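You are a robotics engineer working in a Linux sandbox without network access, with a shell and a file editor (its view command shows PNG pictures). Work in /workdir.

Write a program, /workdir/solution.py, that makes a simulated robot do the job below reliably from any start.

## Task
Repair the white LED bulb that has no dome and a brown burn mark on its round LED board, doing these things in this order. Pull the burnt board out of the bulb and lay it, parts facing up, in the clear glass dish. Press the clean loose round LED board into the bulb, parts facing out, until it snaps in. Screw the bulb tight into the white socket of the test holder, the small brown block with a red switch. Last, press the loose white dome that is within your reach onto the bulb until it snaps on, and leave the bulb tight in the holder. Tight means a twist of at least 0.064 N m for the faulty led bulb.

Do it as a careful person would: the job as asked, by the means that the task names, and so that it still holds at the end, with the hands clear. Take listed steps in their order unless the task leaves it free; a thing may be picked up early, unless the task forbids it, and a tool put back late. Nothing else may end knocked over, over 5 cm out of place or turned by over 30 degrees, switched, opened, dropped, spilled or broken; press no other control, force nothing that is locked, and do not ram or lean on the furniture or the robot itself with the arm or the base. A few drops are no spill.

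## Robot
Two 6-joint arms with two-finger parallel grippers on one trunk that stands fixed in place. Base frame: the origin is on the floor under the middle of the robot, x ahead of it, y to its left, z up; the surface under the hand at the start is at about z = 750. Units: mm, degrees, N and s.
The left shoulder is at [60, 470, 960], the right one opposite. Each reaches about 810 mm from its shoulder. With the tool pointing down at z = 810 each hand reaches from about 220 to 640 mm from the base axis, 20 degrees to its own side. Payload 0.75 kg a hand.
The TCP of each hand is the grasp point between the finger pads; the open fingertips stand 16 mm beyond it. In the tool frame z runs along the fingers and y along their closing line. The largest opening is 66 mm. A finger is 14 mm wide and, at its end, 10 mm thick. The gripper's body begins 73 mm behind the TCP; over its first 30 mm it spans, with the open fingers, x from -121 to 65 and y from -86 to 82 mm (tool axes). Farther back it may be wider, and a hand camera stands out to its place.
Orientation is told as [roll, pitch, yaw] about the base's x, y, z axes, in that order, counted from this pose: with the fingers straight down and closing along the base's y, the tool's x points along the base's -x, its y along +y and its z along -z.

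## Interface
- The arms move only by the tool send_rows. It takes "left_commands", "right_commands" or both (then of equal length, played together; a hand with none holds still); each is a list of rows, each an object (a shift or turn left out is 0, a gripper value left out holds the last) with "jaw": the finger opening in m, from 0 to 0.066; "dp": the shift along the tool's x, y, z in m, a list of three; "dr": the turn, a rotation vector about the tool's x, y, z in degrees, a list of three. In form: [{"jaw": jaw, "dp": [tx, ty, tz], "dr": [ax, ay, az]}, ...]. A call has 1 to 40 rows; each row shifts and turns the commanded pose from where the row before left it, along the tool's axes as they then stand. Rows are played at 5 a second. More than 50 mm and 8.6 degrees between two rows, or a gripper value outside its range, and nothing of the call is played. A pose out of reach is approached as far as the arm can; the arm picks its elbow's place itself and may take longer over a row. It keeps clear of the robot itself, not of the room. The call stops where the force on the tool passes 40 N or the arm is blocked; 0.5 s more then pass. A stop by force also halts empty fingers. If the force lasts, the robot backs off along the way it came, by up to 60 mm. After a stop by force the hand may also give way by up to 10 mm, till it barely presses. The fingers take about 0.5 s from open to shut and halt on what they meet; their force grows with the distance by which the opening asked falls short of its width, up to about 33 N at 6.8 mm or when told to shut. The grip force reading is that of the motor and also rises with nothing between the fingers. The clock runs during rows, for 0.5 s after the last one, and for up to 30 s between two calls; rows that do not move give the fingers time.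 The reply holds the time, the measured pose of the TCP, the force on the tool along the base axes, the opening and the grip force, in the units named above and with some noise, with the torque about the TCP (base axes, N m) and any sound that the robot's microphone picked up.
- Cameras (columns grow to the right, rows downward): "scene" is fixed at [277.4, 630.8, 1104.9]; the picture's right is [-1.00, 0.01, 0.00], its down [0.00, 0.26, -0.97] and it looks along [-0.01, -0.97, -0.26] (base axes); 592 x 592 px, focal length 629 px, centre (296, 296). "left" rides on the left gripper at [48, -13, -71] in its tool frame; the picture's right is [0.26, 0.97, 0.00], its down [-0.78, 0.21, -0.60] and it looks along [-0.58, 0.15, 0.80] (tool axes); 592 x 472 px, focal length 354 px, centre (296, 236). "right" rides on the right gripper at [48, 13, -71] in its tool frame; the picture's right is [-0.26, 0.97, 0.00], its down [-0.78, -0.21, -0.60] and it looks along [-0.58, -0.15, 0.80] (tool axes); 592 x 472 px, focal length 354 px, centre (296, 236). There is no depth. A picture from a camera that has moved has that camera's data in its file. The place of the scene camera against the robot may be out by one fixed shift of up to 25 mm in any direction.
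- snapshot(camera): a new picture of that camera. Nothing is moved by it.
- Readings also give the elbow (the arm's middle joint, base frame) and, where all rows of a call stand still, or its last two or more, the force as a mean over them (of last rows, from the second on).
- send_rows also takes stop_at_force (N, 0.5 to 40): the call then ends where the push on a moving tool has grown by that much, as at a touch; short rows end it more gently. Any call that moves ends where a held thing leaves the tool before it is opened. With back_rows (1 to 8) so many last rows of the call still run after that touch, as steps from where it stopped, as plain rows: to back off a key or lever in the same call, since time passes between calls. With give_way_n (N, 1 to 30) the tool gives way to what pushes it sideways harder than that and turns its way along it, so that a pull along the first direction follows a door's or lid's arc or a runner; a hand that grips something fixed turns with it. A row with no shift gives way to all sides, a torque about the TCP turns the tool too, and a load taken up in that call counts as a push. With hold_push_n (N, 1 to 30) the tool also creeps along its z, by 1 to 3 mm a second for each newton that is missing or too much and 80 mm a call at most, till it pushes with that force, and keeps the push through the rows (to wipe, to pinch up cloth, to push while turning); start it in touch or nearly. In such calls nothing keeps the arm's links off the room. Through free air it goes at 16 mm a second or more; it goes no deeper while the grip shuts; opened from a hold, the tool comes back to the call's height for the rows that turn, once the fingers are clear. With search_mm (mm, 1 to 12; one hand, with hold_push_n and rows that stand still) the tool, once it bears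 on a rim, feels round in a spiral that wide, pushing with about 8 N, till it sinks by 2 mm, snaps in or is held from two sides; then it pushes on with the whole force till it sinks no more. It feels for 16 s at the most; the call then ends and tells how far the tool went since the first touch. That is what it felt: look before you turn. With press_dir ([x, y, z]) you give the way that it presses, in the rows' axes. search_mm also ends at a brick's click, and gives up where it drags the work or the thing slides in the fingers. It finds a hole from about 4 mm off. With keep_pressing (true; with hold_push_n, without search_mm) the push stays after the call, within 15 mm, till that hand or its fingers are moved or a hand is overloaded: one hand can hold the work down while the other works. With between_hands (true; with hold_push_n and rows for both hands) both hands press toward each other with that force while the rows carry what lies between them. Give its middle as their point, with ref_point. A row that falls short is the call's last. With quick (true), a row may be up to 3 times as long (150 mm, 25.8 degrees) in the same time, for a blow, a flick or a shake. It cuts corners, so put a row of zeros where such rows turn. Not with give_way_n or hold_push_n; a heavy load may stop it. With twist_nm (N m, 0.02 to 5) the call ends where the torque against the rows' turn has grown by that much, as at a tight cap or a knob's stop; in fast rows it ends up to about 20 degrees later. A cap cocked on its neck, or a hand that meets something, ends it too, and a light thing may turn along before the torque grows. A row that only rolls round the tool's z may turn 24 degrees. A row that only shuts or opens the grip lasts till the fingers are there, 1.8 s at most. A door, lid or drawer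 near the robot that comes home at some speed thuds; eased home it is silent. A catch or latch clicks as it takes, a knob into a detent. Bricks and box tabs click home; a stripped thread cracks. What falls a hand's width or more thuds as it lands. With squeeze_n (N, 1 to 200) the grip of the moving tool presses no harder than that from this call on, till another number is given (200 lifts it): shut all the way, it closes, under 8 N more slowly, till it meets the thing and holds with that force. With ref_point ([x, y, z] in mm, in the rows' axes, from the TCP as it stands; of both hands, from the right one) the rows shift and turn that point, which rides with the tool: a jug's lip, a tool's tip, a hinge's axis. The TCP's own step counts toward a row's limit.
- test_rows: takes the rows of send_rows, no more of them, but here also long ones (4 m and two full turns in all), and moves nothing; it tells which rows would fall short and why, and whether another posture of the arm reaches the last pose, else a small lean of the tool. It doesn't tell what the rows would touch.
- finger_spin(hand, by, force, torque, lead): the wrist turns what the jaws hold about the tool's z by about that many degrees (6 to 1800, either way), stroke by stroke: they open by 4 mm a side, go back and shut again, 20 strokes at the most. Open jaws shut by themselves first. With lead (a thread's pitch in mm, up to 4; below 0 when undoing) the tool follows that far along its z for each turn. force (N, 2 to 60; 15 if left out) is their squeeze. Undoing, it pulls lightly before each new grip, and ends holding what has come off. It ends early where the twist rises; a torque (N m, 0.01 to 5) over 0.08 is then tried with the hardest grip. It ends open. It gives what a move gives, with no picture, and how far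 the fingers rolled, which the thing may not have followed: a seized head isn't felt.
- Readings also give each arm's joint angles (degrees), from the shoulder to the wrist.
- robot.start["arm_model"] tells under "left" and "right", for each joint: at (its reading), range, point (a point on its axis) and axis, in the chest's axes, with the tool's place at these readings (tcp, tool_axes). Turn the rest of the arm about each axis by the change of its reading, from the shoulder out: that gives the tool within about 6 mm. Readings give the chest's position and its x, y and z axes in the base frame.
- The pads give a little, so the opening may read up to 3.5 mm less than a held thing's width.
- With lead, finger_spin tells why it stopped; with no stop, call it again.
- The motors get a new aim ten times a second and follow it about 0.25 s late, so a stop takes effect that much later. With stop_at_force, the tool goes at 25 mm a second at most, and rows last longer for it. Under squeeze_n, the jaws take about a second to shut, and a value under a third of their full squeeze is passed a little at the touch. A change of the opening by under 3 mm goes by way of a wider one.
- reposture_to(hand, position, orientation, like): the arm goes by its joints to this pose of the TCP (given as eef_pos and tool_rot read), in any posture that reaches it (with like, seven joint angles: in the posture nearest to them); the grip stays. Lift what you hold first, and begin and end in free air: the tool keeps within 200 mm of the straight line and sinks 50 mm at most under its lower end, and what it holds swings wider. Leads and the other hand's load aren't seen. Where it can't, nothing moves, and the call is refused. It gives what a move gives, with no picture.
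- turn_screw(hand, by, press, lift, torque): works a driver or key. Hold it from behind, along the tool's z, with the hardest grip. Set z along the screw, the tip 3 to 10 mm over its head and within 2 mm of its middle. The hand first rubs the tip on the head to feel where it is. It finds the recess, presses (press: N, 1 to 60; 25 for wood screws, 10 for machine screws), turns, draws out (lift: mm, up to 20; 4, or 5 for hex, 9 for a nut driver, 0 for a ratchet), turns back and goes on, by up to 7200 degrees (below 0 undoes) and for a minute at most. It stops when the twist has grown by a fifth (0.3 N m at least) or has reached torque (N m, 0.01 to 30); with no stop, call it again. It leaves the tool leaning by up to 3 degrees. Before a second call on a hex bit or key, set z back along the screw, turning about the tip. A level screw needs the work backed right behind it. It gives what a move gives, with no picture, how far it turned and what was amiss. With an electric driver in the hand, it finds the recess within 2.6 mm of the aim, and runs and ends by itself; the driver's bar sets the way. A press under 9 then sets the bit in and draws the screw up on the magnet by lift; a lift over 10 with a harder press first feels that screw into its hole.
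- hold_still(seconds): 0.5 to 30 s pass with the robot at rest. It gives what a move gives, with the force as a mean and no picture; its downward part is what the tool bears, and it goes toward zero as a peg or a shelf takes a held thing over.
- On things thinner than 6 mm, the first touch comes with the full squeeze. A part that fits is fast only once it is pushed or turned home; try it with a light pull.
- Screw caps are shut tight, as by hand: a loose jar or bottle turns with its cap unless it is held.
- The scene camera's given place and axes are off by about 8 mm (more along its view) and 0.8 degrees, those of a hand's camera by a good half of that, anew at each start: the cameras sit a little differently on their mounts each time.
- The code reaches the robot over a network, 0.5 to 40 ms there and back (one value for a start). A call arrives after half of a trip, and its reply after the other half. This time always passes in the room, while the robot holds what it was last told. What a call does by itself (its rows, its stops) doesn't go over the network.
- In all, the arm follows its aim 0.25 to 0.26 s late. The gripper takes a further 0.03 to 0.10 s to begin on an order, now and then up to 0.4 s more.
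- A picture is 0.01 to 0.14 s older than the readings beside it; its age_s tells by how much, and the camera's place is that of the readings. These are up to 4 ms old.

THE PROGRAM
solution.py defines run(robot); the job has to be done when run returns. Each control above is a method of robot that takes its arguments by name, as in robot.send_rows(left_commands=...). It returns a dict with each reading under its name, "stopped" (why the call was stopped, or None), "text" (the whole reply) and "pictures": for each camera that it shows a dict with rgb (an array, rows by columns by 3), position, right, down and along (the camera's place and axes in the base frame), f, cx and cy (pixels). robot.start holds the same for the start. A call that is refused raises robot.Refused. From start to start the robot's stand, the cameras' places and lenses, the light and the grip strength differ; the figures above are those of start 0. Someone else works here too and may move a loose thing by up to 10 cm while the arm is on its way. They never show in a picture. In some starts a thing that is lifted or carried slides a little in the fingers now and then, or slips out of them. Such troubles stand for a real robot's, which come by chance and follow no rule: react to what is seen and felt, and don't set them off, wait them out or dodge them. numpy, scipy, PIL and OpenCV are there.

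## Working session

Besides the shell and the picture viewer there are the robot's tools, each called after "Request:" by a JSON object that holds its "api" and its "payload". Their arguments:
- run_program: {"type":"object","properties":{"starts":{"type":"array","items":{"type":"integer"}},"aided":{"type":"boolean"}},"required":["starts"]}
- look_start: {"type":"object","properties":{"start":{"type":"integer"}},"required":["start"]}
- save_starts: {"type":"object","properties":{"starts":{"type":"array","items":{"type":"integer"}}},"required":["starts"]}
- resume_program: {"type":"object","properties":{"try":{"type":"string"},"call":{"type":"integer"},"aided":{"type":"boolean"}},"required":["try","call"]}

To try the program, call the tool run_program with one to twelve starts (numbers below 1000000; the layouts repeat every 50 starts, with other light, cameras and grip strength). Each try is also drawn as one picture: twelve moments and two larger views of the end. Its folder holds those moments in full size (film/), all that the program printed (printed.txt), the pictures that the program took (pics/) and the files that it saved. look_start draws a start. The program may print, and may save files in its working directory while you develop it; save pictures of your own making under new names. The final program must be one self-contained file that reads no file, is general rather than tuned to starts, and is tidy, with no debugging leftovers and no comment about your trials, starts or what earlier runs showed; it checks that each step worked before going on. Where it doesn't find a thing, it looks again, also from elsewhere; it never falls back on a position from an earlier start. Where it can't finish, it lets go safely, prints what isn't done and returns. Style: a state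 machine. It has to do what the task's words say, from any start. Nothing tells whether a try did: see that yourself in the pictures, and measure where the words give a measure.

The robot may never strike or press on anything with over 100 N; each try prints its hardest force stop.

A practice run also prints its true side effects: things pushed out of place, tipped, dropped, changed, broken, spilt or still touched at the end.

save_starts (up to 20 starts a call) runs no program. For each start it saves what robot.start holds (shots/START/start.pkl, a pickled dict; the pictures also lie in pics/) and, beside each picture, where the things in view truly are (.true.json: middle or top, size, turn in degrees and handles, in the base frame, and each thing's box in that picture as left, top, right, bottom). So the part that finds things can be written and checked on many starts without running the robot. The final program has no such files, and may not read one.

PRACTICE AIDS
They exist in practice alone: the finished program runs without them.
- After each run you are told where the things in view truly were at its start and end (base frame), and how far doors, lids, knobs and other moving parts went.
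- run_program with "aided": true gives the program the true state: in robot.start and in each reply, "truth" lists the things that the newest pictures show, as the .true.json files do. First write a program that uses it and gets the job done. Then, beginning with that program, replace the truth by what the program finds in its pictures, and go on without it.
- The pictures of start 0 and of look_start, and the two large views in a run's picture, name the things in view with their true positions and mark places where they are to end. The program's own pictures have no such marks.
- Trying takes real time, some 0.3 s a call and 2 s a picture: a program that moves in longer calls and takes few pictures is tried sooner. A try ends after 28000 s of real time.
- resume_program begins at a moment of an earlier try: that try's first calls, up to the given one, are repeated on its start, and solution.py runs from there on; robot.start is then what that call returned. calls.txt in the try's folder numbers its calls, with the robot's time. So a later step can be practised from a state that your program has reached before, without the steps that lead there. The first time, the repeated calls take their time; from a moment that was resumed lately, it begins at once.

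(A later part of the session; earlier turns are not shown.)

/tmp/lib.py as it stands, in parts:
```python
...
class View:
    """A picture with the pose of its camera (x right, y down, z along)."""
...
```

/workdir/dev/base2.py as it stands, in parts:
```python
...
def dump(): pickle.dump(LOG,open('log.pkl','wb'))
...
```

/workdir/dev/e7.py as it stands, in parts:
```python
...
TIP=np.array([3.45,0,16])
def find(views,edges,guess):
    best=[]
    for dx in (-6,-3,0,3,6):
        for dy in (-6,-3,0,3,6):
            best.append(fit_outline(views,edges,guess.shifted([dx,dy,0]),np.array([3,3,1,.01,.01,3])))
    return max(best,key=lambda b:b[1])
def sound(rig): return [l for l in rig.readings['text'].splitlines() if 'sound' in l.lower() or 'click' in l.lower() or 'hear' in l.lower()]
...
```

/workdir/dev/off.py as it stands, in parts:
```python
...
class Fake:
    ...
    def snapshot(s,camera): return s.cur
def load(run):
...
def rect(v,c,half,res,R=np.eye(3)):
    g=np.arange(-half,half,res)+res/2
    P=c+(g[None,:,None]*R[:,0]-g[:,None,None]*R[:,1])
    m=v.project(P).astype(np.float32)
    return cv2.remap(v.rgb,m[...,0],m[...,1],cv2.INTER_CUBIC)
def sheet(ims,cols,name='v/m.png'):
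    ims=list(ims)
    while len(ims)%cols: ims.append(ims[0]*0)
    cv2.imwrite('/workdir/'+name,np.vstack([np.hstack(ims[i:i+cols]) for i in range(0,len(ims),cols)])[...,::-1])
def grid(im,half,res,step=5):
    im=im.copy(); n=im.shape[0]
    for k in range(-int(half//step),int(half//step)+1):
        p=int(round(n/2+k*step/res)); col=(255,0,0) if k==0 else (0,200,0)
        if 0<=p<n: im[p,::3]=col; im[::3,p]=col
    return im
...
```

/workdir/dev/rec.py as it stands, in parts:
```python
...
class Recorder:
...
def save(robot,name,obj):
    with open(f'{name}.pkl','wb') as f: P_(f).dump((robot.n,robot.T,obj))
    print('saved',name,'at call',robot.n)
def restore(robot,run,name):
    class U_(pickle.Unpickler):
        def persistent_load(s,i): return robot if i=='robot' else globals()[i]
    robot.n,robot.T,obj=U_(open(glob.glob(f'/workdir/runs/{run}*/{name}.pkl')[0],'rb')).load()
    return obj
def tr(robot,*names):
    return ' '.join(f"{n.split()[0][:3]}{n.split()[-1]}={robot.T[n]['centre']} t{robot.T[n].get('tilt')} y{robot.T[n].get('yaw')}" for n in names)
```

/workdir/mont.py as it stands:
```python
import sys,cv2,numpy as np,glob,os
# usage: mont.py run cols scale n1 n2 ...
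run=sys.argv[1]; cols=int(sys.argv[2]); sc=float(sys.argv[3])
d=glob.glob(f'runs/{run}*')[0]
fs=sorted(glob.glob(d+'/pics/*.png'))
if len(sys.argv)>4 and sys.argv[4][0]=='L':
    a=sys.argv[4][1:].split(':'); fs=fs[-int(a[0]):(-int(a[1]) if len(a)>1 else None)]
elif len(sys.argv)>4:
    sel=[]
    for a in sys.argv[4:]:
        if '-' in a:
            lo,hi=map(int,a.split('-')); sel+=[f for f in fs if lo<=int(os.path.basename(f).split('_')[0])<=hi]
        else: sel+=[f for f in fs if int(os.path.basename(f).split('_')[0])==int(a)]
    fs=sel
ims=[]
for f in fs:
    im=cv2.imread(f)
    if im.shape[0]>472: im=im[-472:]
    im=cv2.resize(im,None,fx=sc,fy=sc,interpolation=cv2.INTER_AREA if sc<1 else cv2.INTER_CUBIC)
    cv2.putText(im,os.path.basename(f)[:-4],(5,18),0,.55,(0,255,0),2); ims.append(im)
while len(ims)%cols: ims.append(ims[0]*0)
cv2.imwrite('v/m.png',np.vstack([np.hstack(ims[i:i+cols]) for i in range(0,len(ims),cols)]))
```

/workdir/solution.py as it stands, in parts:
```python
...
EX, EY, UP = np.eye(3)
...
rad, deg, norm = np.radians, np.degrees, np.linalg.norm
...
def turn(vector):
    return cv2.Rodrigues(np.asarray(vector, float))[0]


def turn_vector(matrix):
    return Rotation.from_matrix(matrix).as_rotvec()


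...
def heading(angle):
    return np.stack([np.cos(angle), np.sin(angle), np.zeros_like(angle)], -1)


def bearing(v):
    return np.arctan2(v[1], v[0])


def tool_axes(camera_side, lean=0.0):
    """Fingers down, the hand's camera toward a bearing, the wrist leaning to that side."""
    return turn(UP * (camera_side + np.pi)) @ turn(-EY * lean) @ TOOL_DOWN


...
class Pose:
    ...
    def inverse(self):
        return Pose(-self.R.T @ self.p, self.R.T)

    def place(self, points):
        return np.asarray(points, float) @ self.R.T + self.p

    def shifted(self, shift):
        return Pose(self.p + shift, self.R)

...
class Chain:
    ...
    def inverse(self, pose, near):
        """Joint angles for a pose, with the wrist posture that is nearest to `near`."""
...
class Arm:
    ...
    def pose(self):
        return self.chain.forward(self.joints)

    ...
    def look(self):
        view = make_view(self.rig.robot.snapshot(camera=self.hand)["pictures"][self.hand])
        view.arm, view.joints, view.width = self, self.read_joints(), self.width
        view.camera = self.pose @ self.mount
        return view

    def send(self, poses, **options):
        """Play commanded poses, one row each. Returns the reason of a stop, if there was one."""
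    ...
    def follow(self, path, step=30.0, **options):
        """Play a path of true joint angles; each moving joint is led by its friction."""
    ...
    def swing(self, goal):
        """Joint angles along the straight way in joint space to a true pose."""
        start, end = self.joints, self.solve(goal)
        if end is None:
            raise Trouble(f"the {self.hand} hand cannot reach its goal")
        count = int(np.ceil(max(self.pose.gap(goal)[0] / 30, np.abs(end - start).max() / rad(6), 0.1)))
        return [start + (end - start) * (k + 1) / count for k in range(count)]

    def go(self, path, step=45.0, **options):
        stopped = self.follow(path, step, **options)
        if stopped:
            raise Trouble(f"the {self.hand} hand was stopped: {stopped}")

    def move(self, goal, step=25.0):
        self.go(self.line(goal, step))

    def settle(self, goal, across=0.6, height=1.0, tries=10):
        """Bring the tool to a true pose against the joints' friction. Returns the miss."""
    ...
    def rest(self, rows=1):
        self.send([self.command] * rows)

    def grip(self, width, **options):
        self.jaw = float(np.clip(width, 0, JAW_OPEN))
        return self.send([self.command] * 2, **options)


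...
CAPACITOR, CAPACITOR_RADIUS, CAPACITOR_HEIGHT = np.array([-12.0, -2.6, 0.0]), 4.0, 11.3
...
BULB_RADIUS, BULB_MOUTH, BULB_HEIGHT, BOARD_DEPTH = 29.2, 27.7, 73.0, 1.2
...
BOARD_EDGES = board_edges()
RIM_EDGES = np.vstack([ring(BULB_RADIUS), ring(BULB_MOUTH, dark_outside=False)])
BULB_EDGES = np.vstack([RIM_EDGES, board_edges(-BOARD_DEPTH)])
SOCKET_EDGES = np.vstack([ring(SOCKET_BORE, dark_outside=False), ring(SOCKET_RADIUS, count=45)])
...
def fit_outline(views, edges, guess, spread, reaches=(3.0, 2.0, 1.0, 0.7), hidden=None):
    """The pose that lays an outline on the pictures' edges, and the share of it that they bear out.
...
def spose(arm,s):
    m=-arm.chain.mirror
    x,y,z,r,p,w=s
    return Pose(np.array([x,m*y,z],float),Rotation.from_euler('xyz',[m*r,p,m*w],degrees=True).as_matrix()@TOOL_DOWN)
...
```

View /workdir/v/m.png

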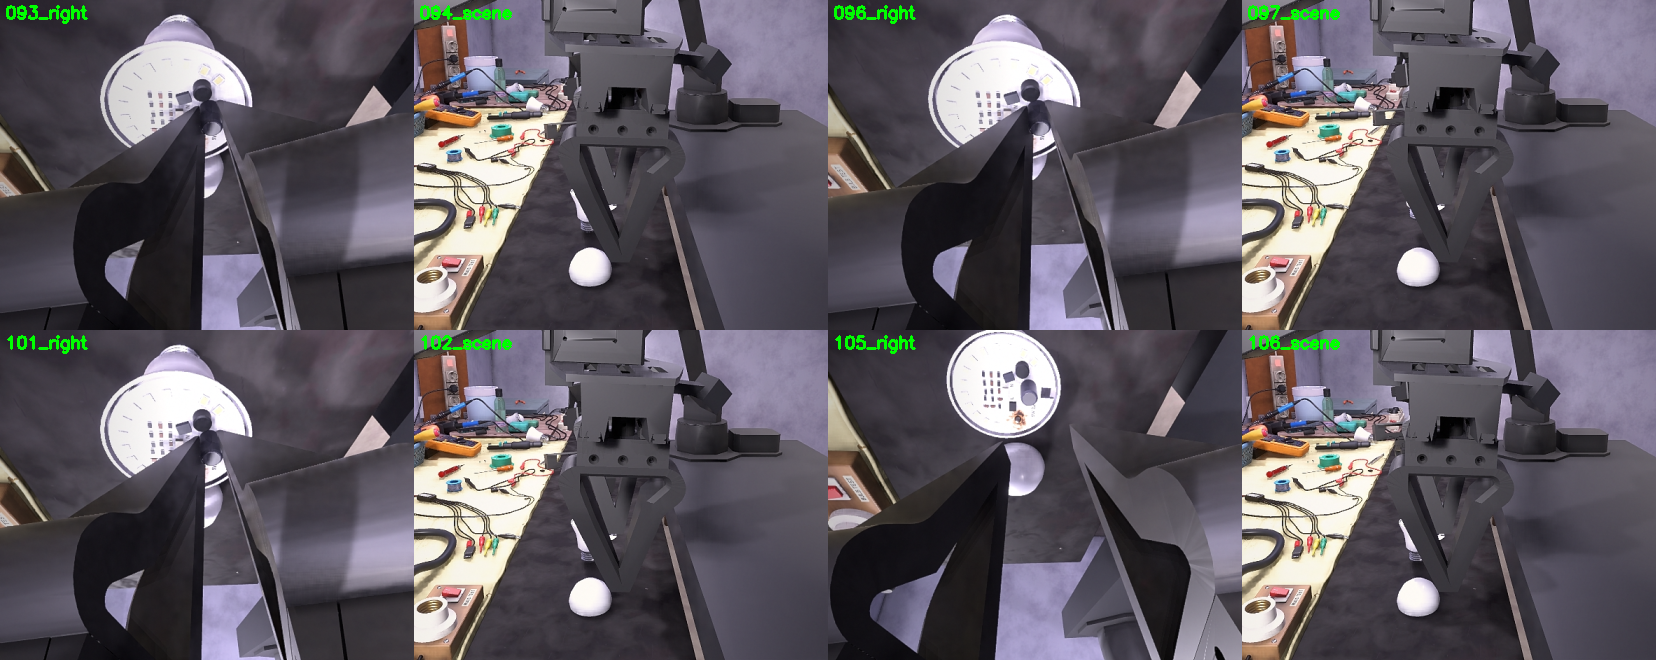

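```bash
cd /workdir && cat > dev/e8.py <<'EOF'
def run(robot):
    robot=Recorder(robot)
    rig,L,R,table,views=restore(robot,'010_start0','cal')
    R.go(R.swing(Pose(np.array([330,-130,900.]),tool_axes(rad(-90),rad(55)))))
    out=[]
    for side in (180,90,0):
        L.go(L.swing(Pose(np.array([330,130,850.]),tool_axes(rad(side),0)))); L.rest(); v=R.look(); out.append((v.rgb,v.camera.p,v.camera.R,L.pose.p,L.pose.R))
    pickle.dump(out,open('hand.pkl','wb'))
EOF
cat src/[a-d]_*.py dev/rec.py dev/e8.py > solution.py
```

```text
(no output)
```

Request:
{"api": "resume_program", "payload": {"try": "010_start0", "call": 63}}

```text
start 0: the program ran to its end; ended at 95 s after 10 calls; force stops 0; side effects: none; picture: runs/011_start0/film.png
truly, at the start (base frame, mm): faulty led bulb middle [320.0, -50.0, 786.0], turned -90.0 degrees; faulty led board middle [320.0, -50.0, 827.0], turned -90.0 degrees; glass dish middle [320.0, -250.0, 763.0], turned -90.0 degrees; bulb test holder middle [497.0, 120.0, 775.0], turned -90.0 degrees; bulb diffuser middle [310.0, 70.0, 768.0], turned -90.0 degrees; black crocodile clip middle [473.0, -139.0, 754.0], turned 176.0 degrees; new led board middle [300.0, -150.0, 757.0], turned -90.0 degrees; green hook clip lead middle [571.0, -250.0, 752.0]; green hook clip middle [489.0, -95.0, 753.0], turned 99.0 degrees; yellow hook clip lead middle [575.0, -247.0, 752.0]; bulb test switch middle [496.0, 86.0, 778.0], turned to -12.0 degrees (shut -12.0, open 12.0); red hook clip middle [515.0, -104.0, 753.0], turned 103.0 degrees; yellow hook clip middle [501.0, -93.0, 753.0], turned 96.0 degrees; red hook clip lead middle [584.0, -249.0, 752.0]; black tester clip middle [546.0, -390.0, 755.0], turned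 -56.0 degrees; black crocodile clip lead middle [591.0, -233.0, 753.0]
truly, at the end (base frame, mm): faulty led bulb middle [320.0, -50.0, 786.0], turned -90.0 degrees; faulty led board middle [320.0, -50.0, 827.0], turned -90.0 degrees; glass dish middle [320.0, -250.0, 763.0], turned -90.0 degrees; bulb test holder middle [497.0, 120.0, 775.0], turned -90.0 degrees; bulb diffuser middle [310.0, 70.0, 768.0], turned -90.0 degrees; new led board middle [300.0, -150.0, 757.0], turned -90.0 degrees; bulb test switch middle [496.0, 86.0, 778.0], turned to -12.0 degrees (shut -12.0, open 12.0); black crocodile clip middle [473.0, -139.0, 754.0], turned 176.0 degrees; bulb test holder cord middle [491.0, 229.0, 767.0]; green hook clip middle [489.0, -95.0, 753.0], turned 99.0 degrees; yellow hook clip middle [501.0, -93.0, 753.0], turned 96.0 degrees; red hook clip middle [515.0, -104.0, 753.0], turned 103.0 degrees; usb lead socket middle [527.0, -76.0, 754.0], turned 95.0 degrees; red lead plug middle [537.0, -105.0, 754.0], turned 104.0 degrees; hot air wand middle [574.0, 160.0, 780.0], turned 90.0 degrees; bulb test holder plug middle [515.0, 302.0, 781.0], turned 0.0 degrees
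truly, parts that move: bulb test switch turns from -12 (shut) to 12 (open) degrees: -12 at the start, -12 to -12 on the way, -12 at the end
```

```bash
cd /workdir && cat > t.py <<'EOF'
import sys; sys.path.insert(0,'dev')
from off import *
H=pickle.load(open('runs/011_start0/hand.pkl','rb')); ims=[]
for k,(rgb,p,R,lp,lR) in enumerate(H):
    v=View((255*(rgb/255.)**.5).astype(np.uint8),353.8,np.array([296,236.]),Pose(p,R))
    ax=np.c_[lR[:,0] if k!=1 else lR[:,1],-lR[:,2]]
    ims.append(grid(rect(v,lp+lR@[0,0,-100],140,.45,ax),140,.45,20))
sheet(ims,3)
EOF
python3 t.py
```

```text
(no output)
```

View /workdir/v/m.png

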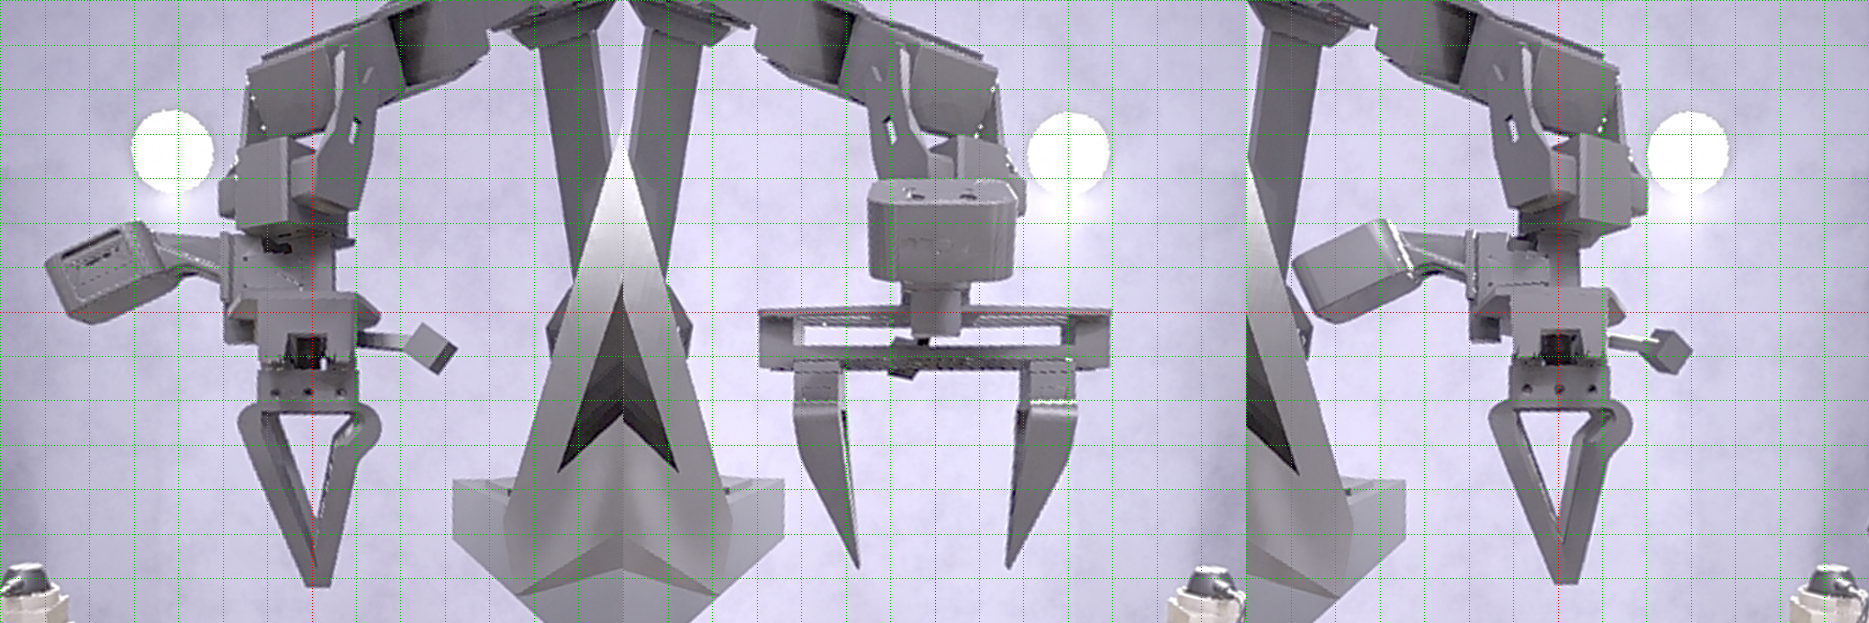

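```bash
cd /workdir && python3 - <<'EOF'
s=open('dev/e7.py').read()
open('dev/common.py','w').write(s[:s.index('def run(robot)')])
EOF
cat > dev/e9.py <<'EOF'
def run(robot):
    robot=Recorder(robot)
    rig,L,R,table,views=restore(robot,'010_start0','cal')
    B=Pose(np.r_[319.8,-54.3,table+73])
    Rm=tool_axes(rad(-72),rad(22))
    def grasp(B,h): return Pose(B.place(CAPACITOR+UP*(h-BOARD_DEPTH))-Rm@TIP,Rm)
    beta=rad(118); Rl=tool_axes(beta,rad(66))
    def hold(B,back,up): return Pose(B.p+UP*(33-73+up)+back*heading(beta)-Rl@[3.45,0,9],Rl)
    L.go(L.swing(hold(B,55,110))); L.move(hold(B,55,10)); print(L.settle(hold(B,50,0)),deg(L.joints))
    R.go(R.swing(grasp(B,45))); R.rest(); v=R.look(); L.look()
    B,s=find([v],BULB_EDGES,B); print(B.p,s)
    L.move(hold(B,0,0),8); print(L.settle(hold(B,0,0))); R.look(); L.look(); robot.snapshot(camera='scene')
    L.grip(0); v=R.look(); L.look(); print(L.width,tr(robot,'faulty led bulb','faulty led board'))
    B,s=fit_outline([v],BULB_EDGES,B,np.array([2,2,1,3,3,3])); print(B.p,s,deg(turn_vector(B.R)))
    p=L.pose; f0=L.force; L.send([L.command.shifted(-UP*k) for k in (3,6,9,12)]); L.rest(2); print('preload',L.pose.p-p.p,L.force-f0)
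    v=R.look();B,s=fit_outline([v],BULB_EDGES,B,np.array([2,2,1,3,3,3])); print(B.p,s,deg(turn_vector(B.R)),tr(robot,'faulty led bulb'))
    R.jaw=26; print(R.settle(grasp(B,20))); R.move(grasp(B,3),3); print(R.settle(grasp(B,3)),R.force)
    R.grip(0); R.look(); robot.snapshot(camera='scene')
    save(robot,'grip',(rig,L,R,table,B))
    p0=R.pose; l0=L.pose
    for k in range(16):
        R.send([R.command.shifted(UP*2.5)]); print(k,R.pose.p-p0.p,R.force,R.width,L.pose.p-l0.p,L.force,sound(rig))
    R.look(); L.look(); robot.snapshot(camera='scene'); print(tr(robot,'faulty led bulb','faulty led board'))
    save(robot,'pulled',(rig,L,R,table,B))
EOF
cat src/[a-d]_*.py dev/rec.py dev/common.py dev/e9.py > solution.py
```

```text
(no output)
```

Request:
{"api": "resume_program", "payload": {"try": "010_start0", "call": 63, "aided": true}}

```text
start 0: the program ran to its end; ended at 127 s after 62 calls; force stops 0; side effects: bulb is still touched; bulb board is still touched; picture: runs/012_start0/film.png
truly, at the start (base frame, mm): faulty led bulb middle [320.0, -50.0, 786.0], turned -90.0 degrees; faulty led board middle [320.0, -50.0, 827.0], turned -90.0 degrees; glass dish middle [320.0, -250.0, 763.0], turned -90.0 degrees; bulb test holder middle [497.0, 120.0, 775.0], turned -90.0 degrees; bulb diffuser middle [310.0, 70.0, 768.0], turned -90.0 degrees; black crocodile clip middle [473.0, -139.0, 754.0], turned 176.0 degrees; new led board middle [300.0, -150.0, 757.0], turned -90.0 degrees; green hook clip lead middle [571.0, -250.0, 752.0]; green hook clip middle [489.0, -95.0, 753.0], turned 99.0 degrees; yellow hook clip lead middle [575.0, -247.0, 752.0]; bulb test switch middle [496.0, 86.0, 778.0], turned to -12.0 degrees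 (shut -12.0, open 12.0); red hook clip middle [515.0, -104.0, 753.0], turned 103.0 degrees; yellow hook clip middle [501.0, -93.0, 753.0], turned 96.0 degrees; red hook clip lead middle [584.0, -249.0, 752.0]; black tester clip middle [546.0, -390.0, 755.0], turned -56.0 degrees; black crocodile clip lead middle [591.0, -233.0, 753.0]
truly, at the end (base frame, mm): faulty led bulb middle [321.0, -57.0, 787.0], turned -91.0 degrees; faulty led board middle [319.0, -59.0, 859.0], turned -88.0 degrees; glass dish middle [320.0, -250.0, 763.0], turned -90.0 degrees; bulb test holder middle [497.0, 120.0, 775.0], turned -90.0 degrees; new led board middle [300.0, -150.0, 757.0], turned -90.0 degrees; bulb diffuser middle [310.0, 70.0, 768.0], turned -90.0 degrees; black crocodile clip middle [473.0, -139.0, 754.0], turned 176.0 degrees; green hook clip middle [489.0, -95.0, 753.0], turned 99.0 degrees; yellow hook clip middle [501.0, -93.0, 753.0], turned 96.0 degrees; red hook clip middle [515.0, -104.0, 753.0], turned 103.0 degrees; usb lead socket middle [527.0, -76.0, 754.0], turned 95.0 degrees; bulb test switch middle [496.0, 86.0, 778.0], turned to -12.0 degrees (shut -12.0, open 12.0); red lead plug middle [537.0, -105.0, 754.0], turned 104.0 degrees; hot air hose middle [636.0, -91.0, 765.0]; green hook clip lead middle [571.0, -250.0, 752.0]; yellow hook clip lead middle [575.0, -247.0, 752.0]
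truly, parts that move: bulb test switch turns from -12 (shut) to 12 (open) degrees: -12 at the start, -12 to -12 on the way, -12 at the end
[ -6.3  -2.3 -13.2] [-64.   49.  108.2  -3.5 -43.4   1.3]
[319.7 -54.4 822.5] 0.9227642276422764
[-0.2 -0.5 -0.2]
37.4 faubulb=[320.0, -51.0, 786.0] t0 y-90.0 fauboard=[320.0, -51.0, 827.0] t0 y-90.0
[319.5 -55.  822.5] 0.925764192139738 [ 0.1  0.1 -0.5]
preload [ 2.3 -4.4 -0.2] [0.4 0.7 9. ]
[320.3 -56.9 823. ] 0.1926605504587156 [ 1.7  1.4 -4. ] faubulb=[322.0, -55.0, 786.0] t1 y-90.0
[-0.1  0.3 -0.3]
[-0.1  0.6  0.4] [ 9.8 12.2 -6.5]
saved grip at call 106
0 [ 0.  -0.2  0. ] [ 9.4 10.2 -3.6] 6.8 [ 0.1  0.1 -0.1] [-1.3  3.1  9.9] []
1 [-1.1 -0.9  2.3] [ 3.6  4.1 -8.4] 6.8 [-0.  -0.  -0.1] [-1.8  2.8 11.3] ['heard: pop']
2 [-1.5 -1.8  3.3] [ 3.1  3.4 -7.8] 6.9 [-0.1 -0.1 -0.1] [-0.9  2.7 11.2] []
3 [-1.6 -1.9  6.2] [ 4.1  5.1 -8.4] 6.9 [-0.1 -0.1 -0.2] [-1.5  2.7 11.6] []
4 [-2.4 -2.5  7.8] [ 1.3  1.5 -9.6] 6.9 [-0.  -0.1 -0.2] [-1.3  2.4  9.9] []
5 [-2.8 -3.1 10.8] [-0.2  1.3 -9.9] 6.9 [-0.  -0.2 -0.2] [-1.3  3.  10.2] []
6 [-2.9 -3.2 12.5] [ -1.7  -1.2 -10.1] 6.9 [-0.6 -0.6 -0.1] [-1.1  1.5  9.3] []
7 [-2.3 -2.6 15.3] [ 1.5  1.8 -8.7] 6.9 [-0.6 -0.7 -0.2] [-1.4  2.1 10.5] []
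8 [-2.6 -2.7 17.1] [-2.2 -1.9 -9.8] 6.9 [-0.6 -0.7 -0.2] [-0.8  3.1  9.7] []
9 [-2.7 -2.9 18.5] [-0.8 -2.3 -9.8] 6.9 [-0.6 -0.7 -0.2] [-0.5  2.2 10.8] []
10 [-2.5 -2.8 21.3] [-1.5 -1.1 -9.7] 6.9 [-0.6 -0.7 -0.2] [-2.3  2.4 10.1] []
11 [-2.3 -2.8 23.4] [-1.  -0.7 -9.4] 6.9 [-0.6 -0.8 -0.2] [-2.   1.3  9.8] []
12 [-2.4 -3.1 25. ] [-1.4 -0.8 -9.9] 6.9 [-0.5 -0.8 -0.2] [-0.3  1.5 10.5] []
13 [-2.2 -2.9 27.3] [  0.5  -0.6 -10.5] 6.9 [-0.5 -0.8 -0.2] [-0.6  2.4  9.8] []
14 [-2.5 -3.2 29.8] [-1.6 -2.5 -9.6] 6.9 [-0.5 -0.8 -0.2] [-1.1  1.4  9.8] []
15 [-2.  -2.7 32.6] [-0.9 -2.4 -9.5] 6.9 [-0.5 -0.8 -0.2] [-0.7  2.2 10. ] []
faubulb=[321.0, -57.0, 787.0] t1 y-91.0 fauboard=[319.0, -59.0, 859.0] t1 y-88.0
saved pulled at call 125
```

```bash
cd /workdir && grep -v -E "^(left|right)_(tool_rot|ft_force|mean|moment|width|grip|joint|elbow)|^chest|^right_eef|^clock|joints allow" runs/012_start0/replies.txt | head -60 | cut -c1-260; python3 mont.py 012_start0 4 0.7 L12
```

```text
#64 send_rows {'left_commands': 18}
left_eef_pos: [299.3, 8.6, 892.6]
#65 send_rows {'left_commands': 4}
left_eef_pos: [299.7, 9.0, 808.4]
left hand out of reach, approached as far as the arm can: row 4 (row 4: the arm would meet the robot's body; short by 11.0 mm and 0.0 degrees)
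#66 send_rows {'left_commands': 1}
left_eef_pos: [305.4, 4.5, 803.1]
#67 send_rows {'left_commands': 1}
left_eef_pos: [305.5, 4.3, 802.7]
left hand out of reach, approached as far as the arm can: row 1 (row 1: the arm would meet the robot's body; short by 7.0 mm and 1.0 degrees)
#68 send_rows {'left_commands': 1}
left_eef_pos: [305.7, 4.2, 802.7]
left hand out of reach, approached as far as the arm can: row 1 (row 1: the arm would meet the robot's body; short by 6.0 mm and 1.0 degrees)
#69 send_rows {'left_commands': 1}
left_eef_pos: [305.8, 4.2, 802.7]
left hand out of reach, approached as far as the arm can: row 1 (row 1: the arm would meet the robot's body; short by 7.0 mm and 1.0 degrees)
#70 send_rows {'left_commands': 1}
left_eef_pos: [305.9, 4.1, 802.7]
left hand out of reach, approached as far as the arm can: row 1 (row 1: the arm would meet the robot's body; short by 7.0 mm and 1.0 degrees)
#71 send_rows {'left_commands': 1}
left_eef_pos: [305.9, 4.0, 802.7]
left hand out of reach, approached as far as the arm can: row 1 (row 1: the arm would meet the robot's body; short by 6.0 mm and 1.0 degrees)
#72 send_rows {'left_commands': 1}
left_eef_pos: [306.4, 4.6, 802.2]
left hand out of reach, approached as far as the arm can: row 1 (row 1: the arm would meet the robot's body; short by 6.0 mm and 1.0 degrees)
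#73 send_rows {'left_commands': 1}
left_eef_pos: [306.6, 5.5, 799.0]
left hand out of reach, approached as far as the arm can: row 1 (row 1: the arm would meet the robot's body; short by 6.0 mm and 1.0 degrees)
#74 send_rows {'left_commands': 1}
left_eef_pos: [306.6, 5.4, 799.0]
left hand out of reach, approached as far as the arm can: row 1 (row 1: the arm would meet the robot's body; short by 5.0 mm and 1.0 degrees)
#75 send_rows {'left_commands': 1}
left_eef_pos: [306.6, 5.4, 799.0]
left hand out of reach, approached as far as the arm can: row 1 (row 1: the arm would meet the robot's body; short by 6.0 mm and 1.0 degrees)
#76 send_rows {'right_commands': 16}
left_eef_pos: [306.5, 5.2, 798.7]
#77 send_rows {'right_commands': 1}
left_eef_pos: [306.5, 5.2, 798.6]
#78 snapshot {'camera': 'right'}
taken
#79 snapshot {'camera': 'left'}
taken
#80 send_rows {'left_commands': 7}
left_eef_pos: [320.9, -40.7, 788.5]
#81 send_rows {'left_commands': 1}
left_eef_pos: [321.3, -40.9, 788.4]
#82 send_rows {'left_commands': 1}
left_eef_pos: [324.2, -39.8, 786.8]
#83 send_rows {'left_commands': 1}
left_eef_pos: [324.4, -40.6, 786.2]
#84 snapshot {'camera': 'right'}
taken
#85 snapshot {'camera': 'left'}
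taken
#86 snapshot {'camera': 'scene'}
taken
#87 send_rows {'left_commands': 2}
left_eef_pos: [323.8, -41.6, 786.2]
#88 snapshot {'camera': 'right'}
taken
```

View /workdir/v/m.png

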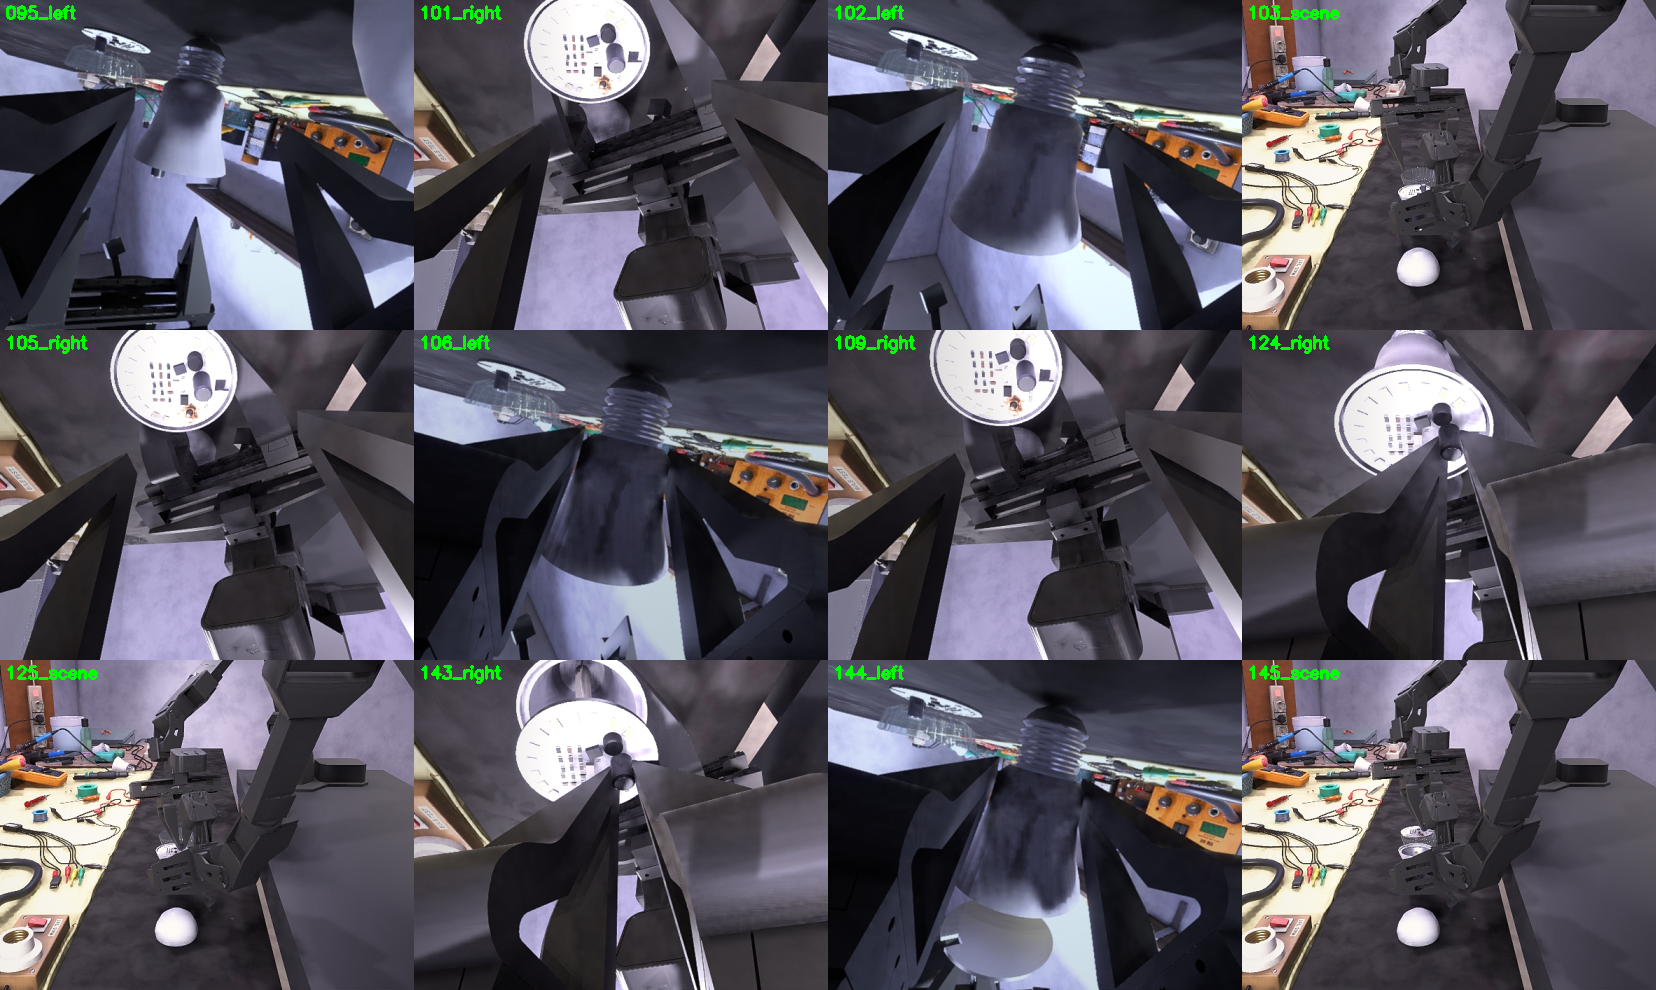

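```bash
cd /workdir && cat > dev/e10.py <<'EOF'
def run(robot):
    robot=Recorder(robot)
    rig,L,R,table,B=restore(robot,'012_start0','pulled')
    Rm=tool_axes(rad(-72),rad(22))
    def grasp(P,h): return Pose(P.place(CAPACITOR+UP*h)-Rm@TIP,Rm)
    def inhand(P):
        v=R.look(); Q,s=fit_outline([v],BOARD_EDGES,R.pose@P,np.array([2,2,2,4,4,4])); H=R.pose.inverse()@Q
        print('in hand',(P.inverse()@H).p,deg(turn_vector((P.inverse()@H).R)),round(s,2)); return H
    H0=grasp(Pose(np.zeros(3)),3).inverse()
    D=np.array([320,-254.5,table])
    R.move(R.pose.shifted([0,-80,10])); R.move(Pose(D+UP*45)@H0.inverse()); R.rest(); H=inhand(H0)
    R.move(Pose(D+UP*12)@H.inverse(),6); print(R.settle(Pose(D+UP*10)@H.inverse()))
    for k in range(10):
        R.send([R.command.shifted(-UP*1.5)]); print(k,(R.pose@H).p-D,R.force)
    R.grip(24); R.move(R.pose.shifted(UP*50),8); R.jaw=66; R.rest(); R.look(); print(tr(robot,'faulty led board','glass dish'))
    R.move(grasp(B,70)); R.rest(); v=R.look(); B,s=find([v],RIM_EDGES,B); B,s=fit_outline([v],RIM_EDGES,B,np.array([2,2,2,3,3,.1]));print('rim',B.p,s,deg(turn_vector(B.R)),tr(robot,'faulty led bulb'))
    N=Pose(np.array([298.7,-154.4,table+2]))
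    R.move(grasp(N,130)); R.move(grasp(N,55)); R.rest(); v=R.look(); N,s=find([v],BOARD_EDGES,N); print(N.p,s)
    R.jaw=24; print(R.settle(grasp(N,20))); R.move(grasp(N,3),3); print(R.settle(grasp(N,3))); R.grip(0); print(R.width)
    R.move(R.pose.shifted(UP*100),15); H=inhand(H0)
    R.move(B.shifted(UP*20)@H.inverse(),15); print(R.settle(B.shifted(UP*6)@H.inverse())); H=inhand(H); L.look()
    print(tr(robot,'new led board','faulty led bulb'))
    save(robot,'above',(rig,L,R,table,B,H))
    R.move(B.shifted(UP*0)@H.inverse(),1.5); print(R.settle(B.shifted(UP*0)@H.inverse()),sound(rig)); inhand(H);print(tr(robot,'new led board','faulty led bulb'))
    for k in range(10):
        R.send([R.command.shifted(-UP*2)]); print(k,(B.inverse()@R.pose@H).p,R.force,sound(rig))
    inhand(H); L.look(); print(tr(robot,'new led board','faulty led bulb'))
    save(robot,'pressed',(rig,L,R,table,B,H))
EOF
cat src/[a-d]_*.py dev/rec.py dev/common.py dev/e10.py > solution.py
```

```text
(no output)
```

Request:
{"api": "resume_program", "payload": {"try": "012_start0", "call": 125, "aided": true}}

```text
start 0: the program ran to its end; ended at 182 s after 64 calls; force stops 0; side effects: bulb is still touched; new board is still touched; picture: runs/013_start0/film.png
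truly, at the start (base frame, mm): faulty led bulb middle [320.0, -50.0, 786.0], turned -90.0 degrees; faulty led board middle [320.0, -50.0, 827.0], turned -90.0 degrees; glass dish middle [320.0, -250.0, 763.0], turned -90.0 degrees; bulb test holder middle [497.0, 120.0, 775.0], turned -90.0 degrees; bulb diffuser middle [310.0, 70.0, 768.0], turned -90.0 degrees; black crocodile clip middle [473.0, -139.0, 754.0], turned 176.0 degrees; new led board middle [300.0, -150.0, 757.0], turned -90.0 degrees; green hook clip lead middle [571.0, -250.0, 752.0]; green hook clip middle [489.0, -95.0, 753.0], turned 99.0 degrees; yellow hook clip lead middle [575.0, -247.0, 752.0]; bulb test switch middle [496.0, 86.0, 778.0], turned to -12.0 degrees (shut -12.0, open 12.0); red hook clip middle [515.0, -104.0, 753.0], turned 103.0 degrees; yellow hook clip middle [501.0, -93.0, 753.0], turned 96.0 degrees; red hook clip lead middle [584.0, -249.0, 752.0]; black tester clip middle [546.0, -390.0, 755.0], turned -56.0 degrees; black crocodile clip lead middle [591.0, -233.0, 753.0]
truly, at the end (base frame, mm): faulty led bulb middle [323.0, -56.0, 786.0], turned -90.0 degrees; faulty led board middle [329.0, -249.0, 761.0], turned -89.0 degrees; glass dish middle [320.0, -250.0, 763.0], turned -90.0 degrees; bulb test holder middle [497.0, 120.0, 775.0], turned -90.0 degrees; new led board middle [324.0, -54.0, 828.0], turned -96.0 degrees; bulb diffuser middle [310.0, 70.0, 768.0], turned -90.0 degrees; black crocodile clip middle [473.0, -139.0, 754.0], turned 176.0 degrees; green hook clip middle [489.0, -95.0, 753.0], turned 99.0 degrees; yellow hook clip middle [501.0, -93.0, 753.0], turned 96.0 degrees; red hook clip middle [515.0, -104.0, 753.0], turned 103.0 degrees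; usb lead socket middle [527.0, -76.0, 754.0], turned 95.0 degrees; bulb test switch middle [496.0, 86.0, 778.0], turned to -12.0 degrees (shut -12.0, open 12.0); red lead plug middle [537.0, -105.0, 754.0], turned 104.0 degrees; hot air hose middle [636.0, -91.0, 765.0]; green hook clip lead middle [571.0, -250.0, 752.0]; yellow hook clip lead middle [575.0, -247.0, 752.0]
truly, parts that move: bulb test switch turns from -12 (shut) to 12 (open) degrees: -12 at the start, -12 to -12 on the way, -12 at the end
in hand [-0.  -2.1 -0.8] [-4.8 -4.2  1. ] 0.4
[-0.4 -0.3 -0.7]
0 [ 1.5  0.  10.1] [-9.4 -5.9  5.4]
1 [ 1.9 -0.1  9.2] [-8.5 -5.8  6.1]
2 [1.9 0.6 8.2] [-8.3 -5.3  8.9]
3 [2.  0.9 7. ] [-9.6 -4.6  9.9]
4 [2.6 1.4 5.7] [-8.7 -4.9  9.3]
5 [3.  1.7 4.8] [-7.  -4.  10.6]
6 [3.2 2.  4.8] [-8.7 -6.1 12.4]
7 [3.7 2.8 4.7] [-7.2 -4.1 15.6]
8 [4.2 3.3 4.7] [-8.7 -4.9 18.7]
9 [4.9 4.3 4.4] [-11.1  -6.4  22.3]
fauboard=[329.0, -249.0, 761.0] t0 y-89.0 gladish=[320.0, -250.0, 763.0] t0 y-90.0
rim [320.3 -62.2 821.9] 0.6403508771929824 [ 1.5 -0.3 -4.2] faubulb=[321.0, -57.0, 786.0] t1 y-91.0
[ 298.6 -154.4  752.1] 0.9736842105263158
[ 0.1 -0.1 -0.6]
[ 0.3 -0.1  0.1]
6.9
in hand [-0.2 -0.8  0.3] [ 0.1  0.3 -0. ] 1.0
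[-0.1  0.2  0.4]
in hand [ 0.1 -0.  -0.7] [ 2.2 -0.7 -0. ] 0.69
newboard=[321.0, -58.0, 833.0] t2 y-94.0 faubulb=[321.0, -57.0, 786.0] t1 y-91.0
saved above at call 171
[0.  0.  0.1] ['heard: pop']
in hand [-0.   0.3  0.9] [-0.6  0.  -0. ] 0.91
newboard=[320.0, -57.0, 828.0] t1 y-94.0 faubulb=[321.0, -57.0, 786.0] t1 y-91.0
0 [-0.   0.3  0.2] [ 1.7 -0.7 -2.6] []
1 [0.6 0.9 0.6] [ 4.2  1.8 -1.2] []
2 [1.1 1.5 0.7] [ 8.3  5.4 -0.4] []
3 [1.4 2.  0.9] [3.4 1.2 1.7] []
4 [1.7 2.5 0.9] [4.2 0.2 3.6] []
5 [2.1 3.  0.8] [ 3.5 -0.7  3.9] []
6 [2.3 3.4 0.5] [4.4 1.9 4.5] []
7 [2.7 3.9 0.1] [ 4.1 -1.3  5.7] []
8 [ 2.8  4.1 -0. ] [4.2 0.2 7.2] []
9 [ 3.   4.6 -0.4] [3.9 0.7 9.3] []
in hand [ 0.  -0.4  0.8] [-2.3  0.4 -0. ] 0.77
newboard=[324.0, -54.0, 828.0] t1 y-96.0 faubulb=[323.0, -56.0, 786.0] t2 y-90.0
saved pressed at call 189
```

```bash
cd /workdir && python3 mont.py 013_start0 4 0.7 L10; python3 - <<'EOF'
import cv2,glob
fs=sorted(glob.glob('/workdir/runs/013_start0/pics/*.png'))[-10:]
m=cv2.imread('/workdir/v/m.png'); im=cv2.imread(fs[2])[0:165,130:544-0]; 
m[-330:,-828:]=cv2.resize(im,(828,330),interpolation=cv2.INTER_CUBIC); cv2.imwrite('/workdir/v/m.png',m)
EOF
```

```text
(no output)
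```

View /workdir/v/m.png

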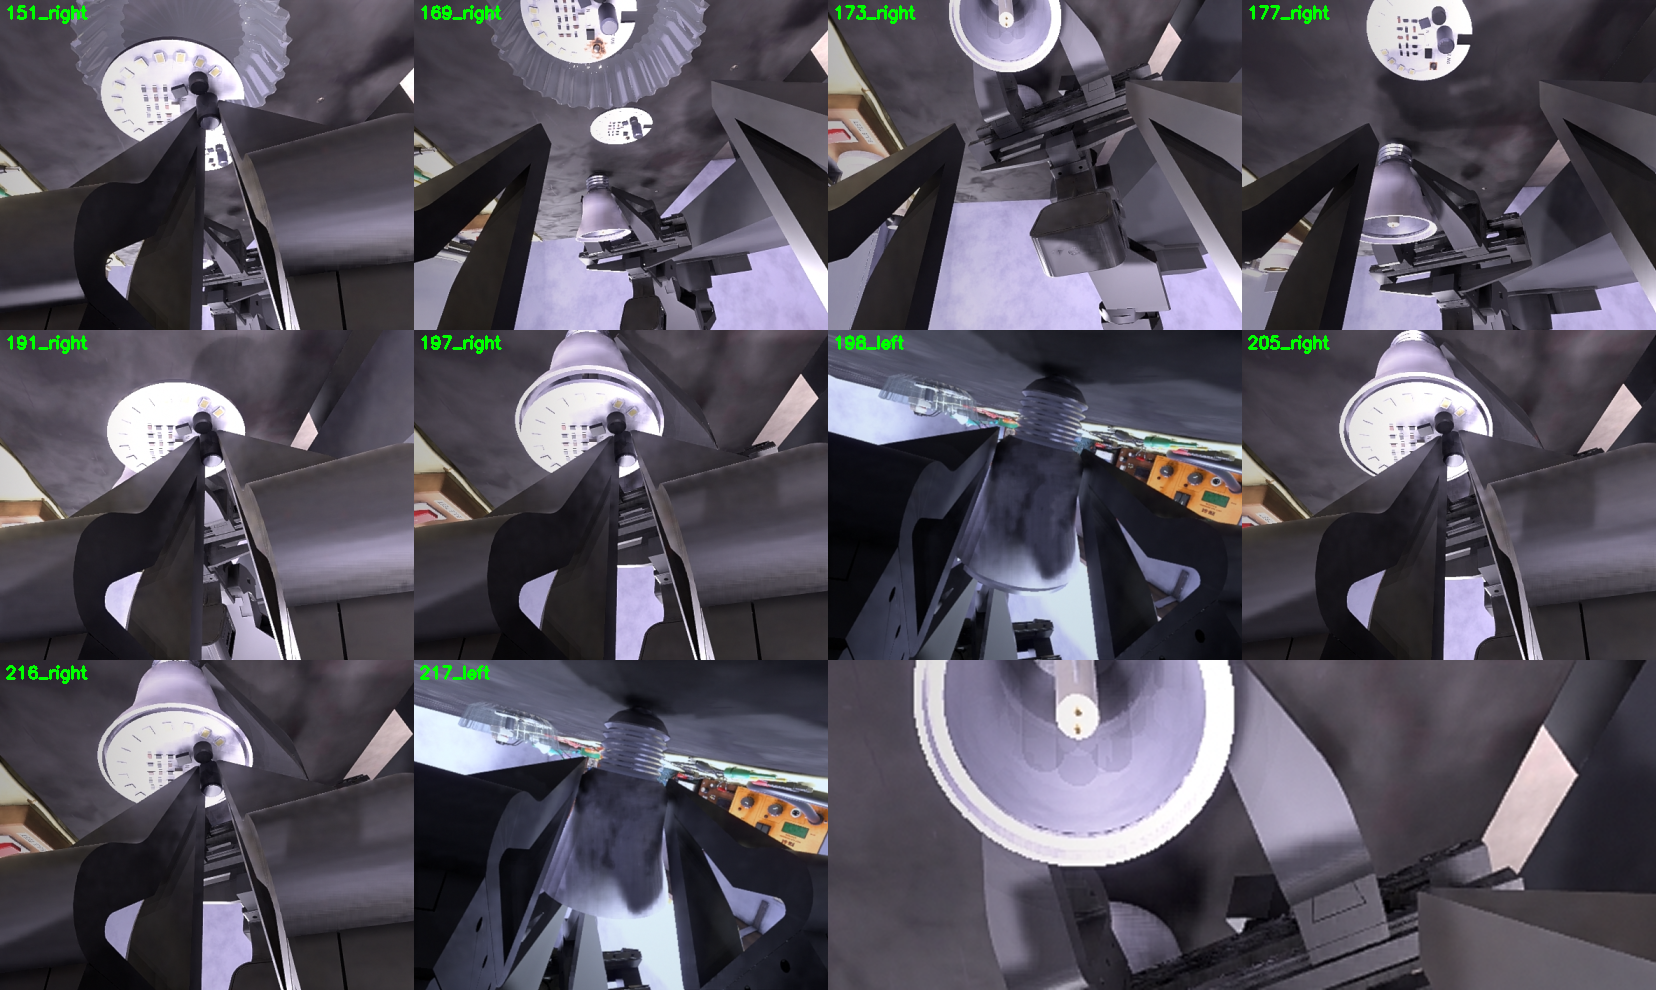

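```bash
cd /workdir && grep -E "^#|heard|right_eef|right_ft" runs/013_start0/replies.txt | sed -n '/^#171/,/^#181/p' | paste -sd' ' | sed 's/#/\n#/g' | cut -c1-200; grep -c heard runs/01[23]*/replies.txt
```

```text
#171 snapshot {'camera': 'left'} 
#172 send_rows {'right_commands': 4} right_eef_pos: [308.3, -61.3, 846.3] right_ft_force: [-9.6, -12.8, 1.4] 
#173 send_rows {'right_commands': 1} right_eef_pos: [308.5, -61.2, 846.1] right_ft_force: [-9.4, -12.6, 2.2] 
#174 send_rows {'right_commands': 1} right_eef_pos: [308.9, -60.6, 843.6] right_ft_force: [-7.5, -10.9, 4.4] heard: snap 
#175 send_rows {'right_commands': 1} right_eef_pos: [309.3, -60.4, 843.1] right_ft_force: [-10.2, -13.1, 2.9] 
#176 send_rows {'right_commands': 1} right_eef_pos: [309.1, -59.7, 844.4] right_ft_force: [-1.6, -4.9, -5.1] heard: pop 
#177 snapshot {'camera': 'right'} 
#178 send_rows {'right_commands': 1} right_eef_pos: [309.3, -59.4, 844.7] right_ft_force: [1.7, -0.7, -2.6] 
#179 send_rows {'right_commands': 1} right_eef_pos: [309.9, -58.9, 845.1] right_ft_force: [4.2, 1.8, -1.2] 
#180 send_rows {'right_commands': 1} right_eef_pos: [310.4, -58.4, 845.2] right_ft_force: [8.3, 5.4, -0.4] 
#181 send_rows {'right_commands': 1}
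runs/012_start0/replies.txt:1
runs/013_start0/replies.txt:2
```

```bash
cd /workdir && cat > dev/e11.py <<'EOF'
def run(robot):
    robot=Recorder(robot)
    rig,L,R,table,B,H=restore(robot,'013_start0','above')
    for k in range(12):
        goal=B.shifted(UP*(4-1.5*k))@H.inverse(); R.follow([R.chain.inverse(goal,R.joints)]); print(k,(B.inverse()@R.pose@H).p,R.force,sound(rig))
        if sound(rig): break
    R.grip(24); print(sound(rig)); R.move(R.pose.shifted(UP*30),8); R.jaw=66; R.rest(); v=R.look()
    B,s=find([v],BULB_EDGES,Pose(B.p,turn(UP*rad(-4)))); print(B.p,s,tr(robot,'new led board','faulty led bulb'))
    R.move(R.pose.shifted([0,-100,30]),30); R.go(R.swing(spose(R,park)))
    L.grip(66); L.move(L.pose.shifted(heading(rad(118))*45+UP*20),8); L.move(L.pose.shifted(UP*90))
    S=Pose(np.array([498.9,144.3,table+50]))
    Rs=tool_axes(rad(70),0)
    L.go(L.swing(Pose(S.p+UP*110,Rs))); L.move(Pose(S.p+UP*50,Rs)); L.rest(); v=L.look(); S,s=find([v],SOCKET_EDGES,S); print(S.p,s)
    L.move(Pose(S.p+UP*90,Rs))
    Rb=tool_axes(rad(100),0)
    L.go(L.swing(Pose(B.p+UP*55,Rb))); L.rest(); v=L.look(); B,s=find([v],BULB_EDGES,B); print(B.p,s,tr(robot,'faulty led bulb'))
    print(L.settle(Pose(B.p+UP*24,Rb))); L.move(Pose(B.p+UP*4,Rb),3); print(L.settle(Pose(B.p+UP*4,Rb))); L.grip(0); print(L.width,sound(rig))
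    def inhand(P):
        v=L.look(); Q,s=fit_outline([v],BULB_EDGES,L.pose@P,np.array([2,2,2,4,4,4])); H=L.pose.inverse()@Q
        print('in hand',(P.inverse()@H).p,deg(turn_vector((P.inverse()@H).R)),round(s,2),tr(robot,'faulty led bulb')); return H
    H=inhand(L.pose.inverse()@B)
    L.move(L.pose.shifted(UP*75),12); H=inhand(H)
    yaw=turn(UP*rad(-30))@Pose(B.p,B.R).R; yaw=turn(UP*bearing(yaw[:,0]))
    def at(h): return Pose(S.p+UP*(73+h),yaw)@H.inverse()
    L.move(at(25),20); print(L.settle(at(6))); H=inhand(H); robot.snapshot(camera='scene')
    save(robot,'over',(rig,L,R,table,S,H,yaw))
    for k in range(16):
        L.follow([L.chain.inverse(at(3-2*k),L.joints)]); print(k,(L.pose@H).p-S.p-UP*73,L.force,sound(rig))
        if (L.pose@H).p[2]-S.p[2]-73>3-2*k+6: break
    inhand(H); robot.snapshot(camera='scene')
    save(robot,'in',(rig,L,R,table,S,H,yaw))
EOF
cat src/[a-d]_*.py dev/rec.py dev/common.py dev/e11.py > solution.py
```

```text
(no output)
```

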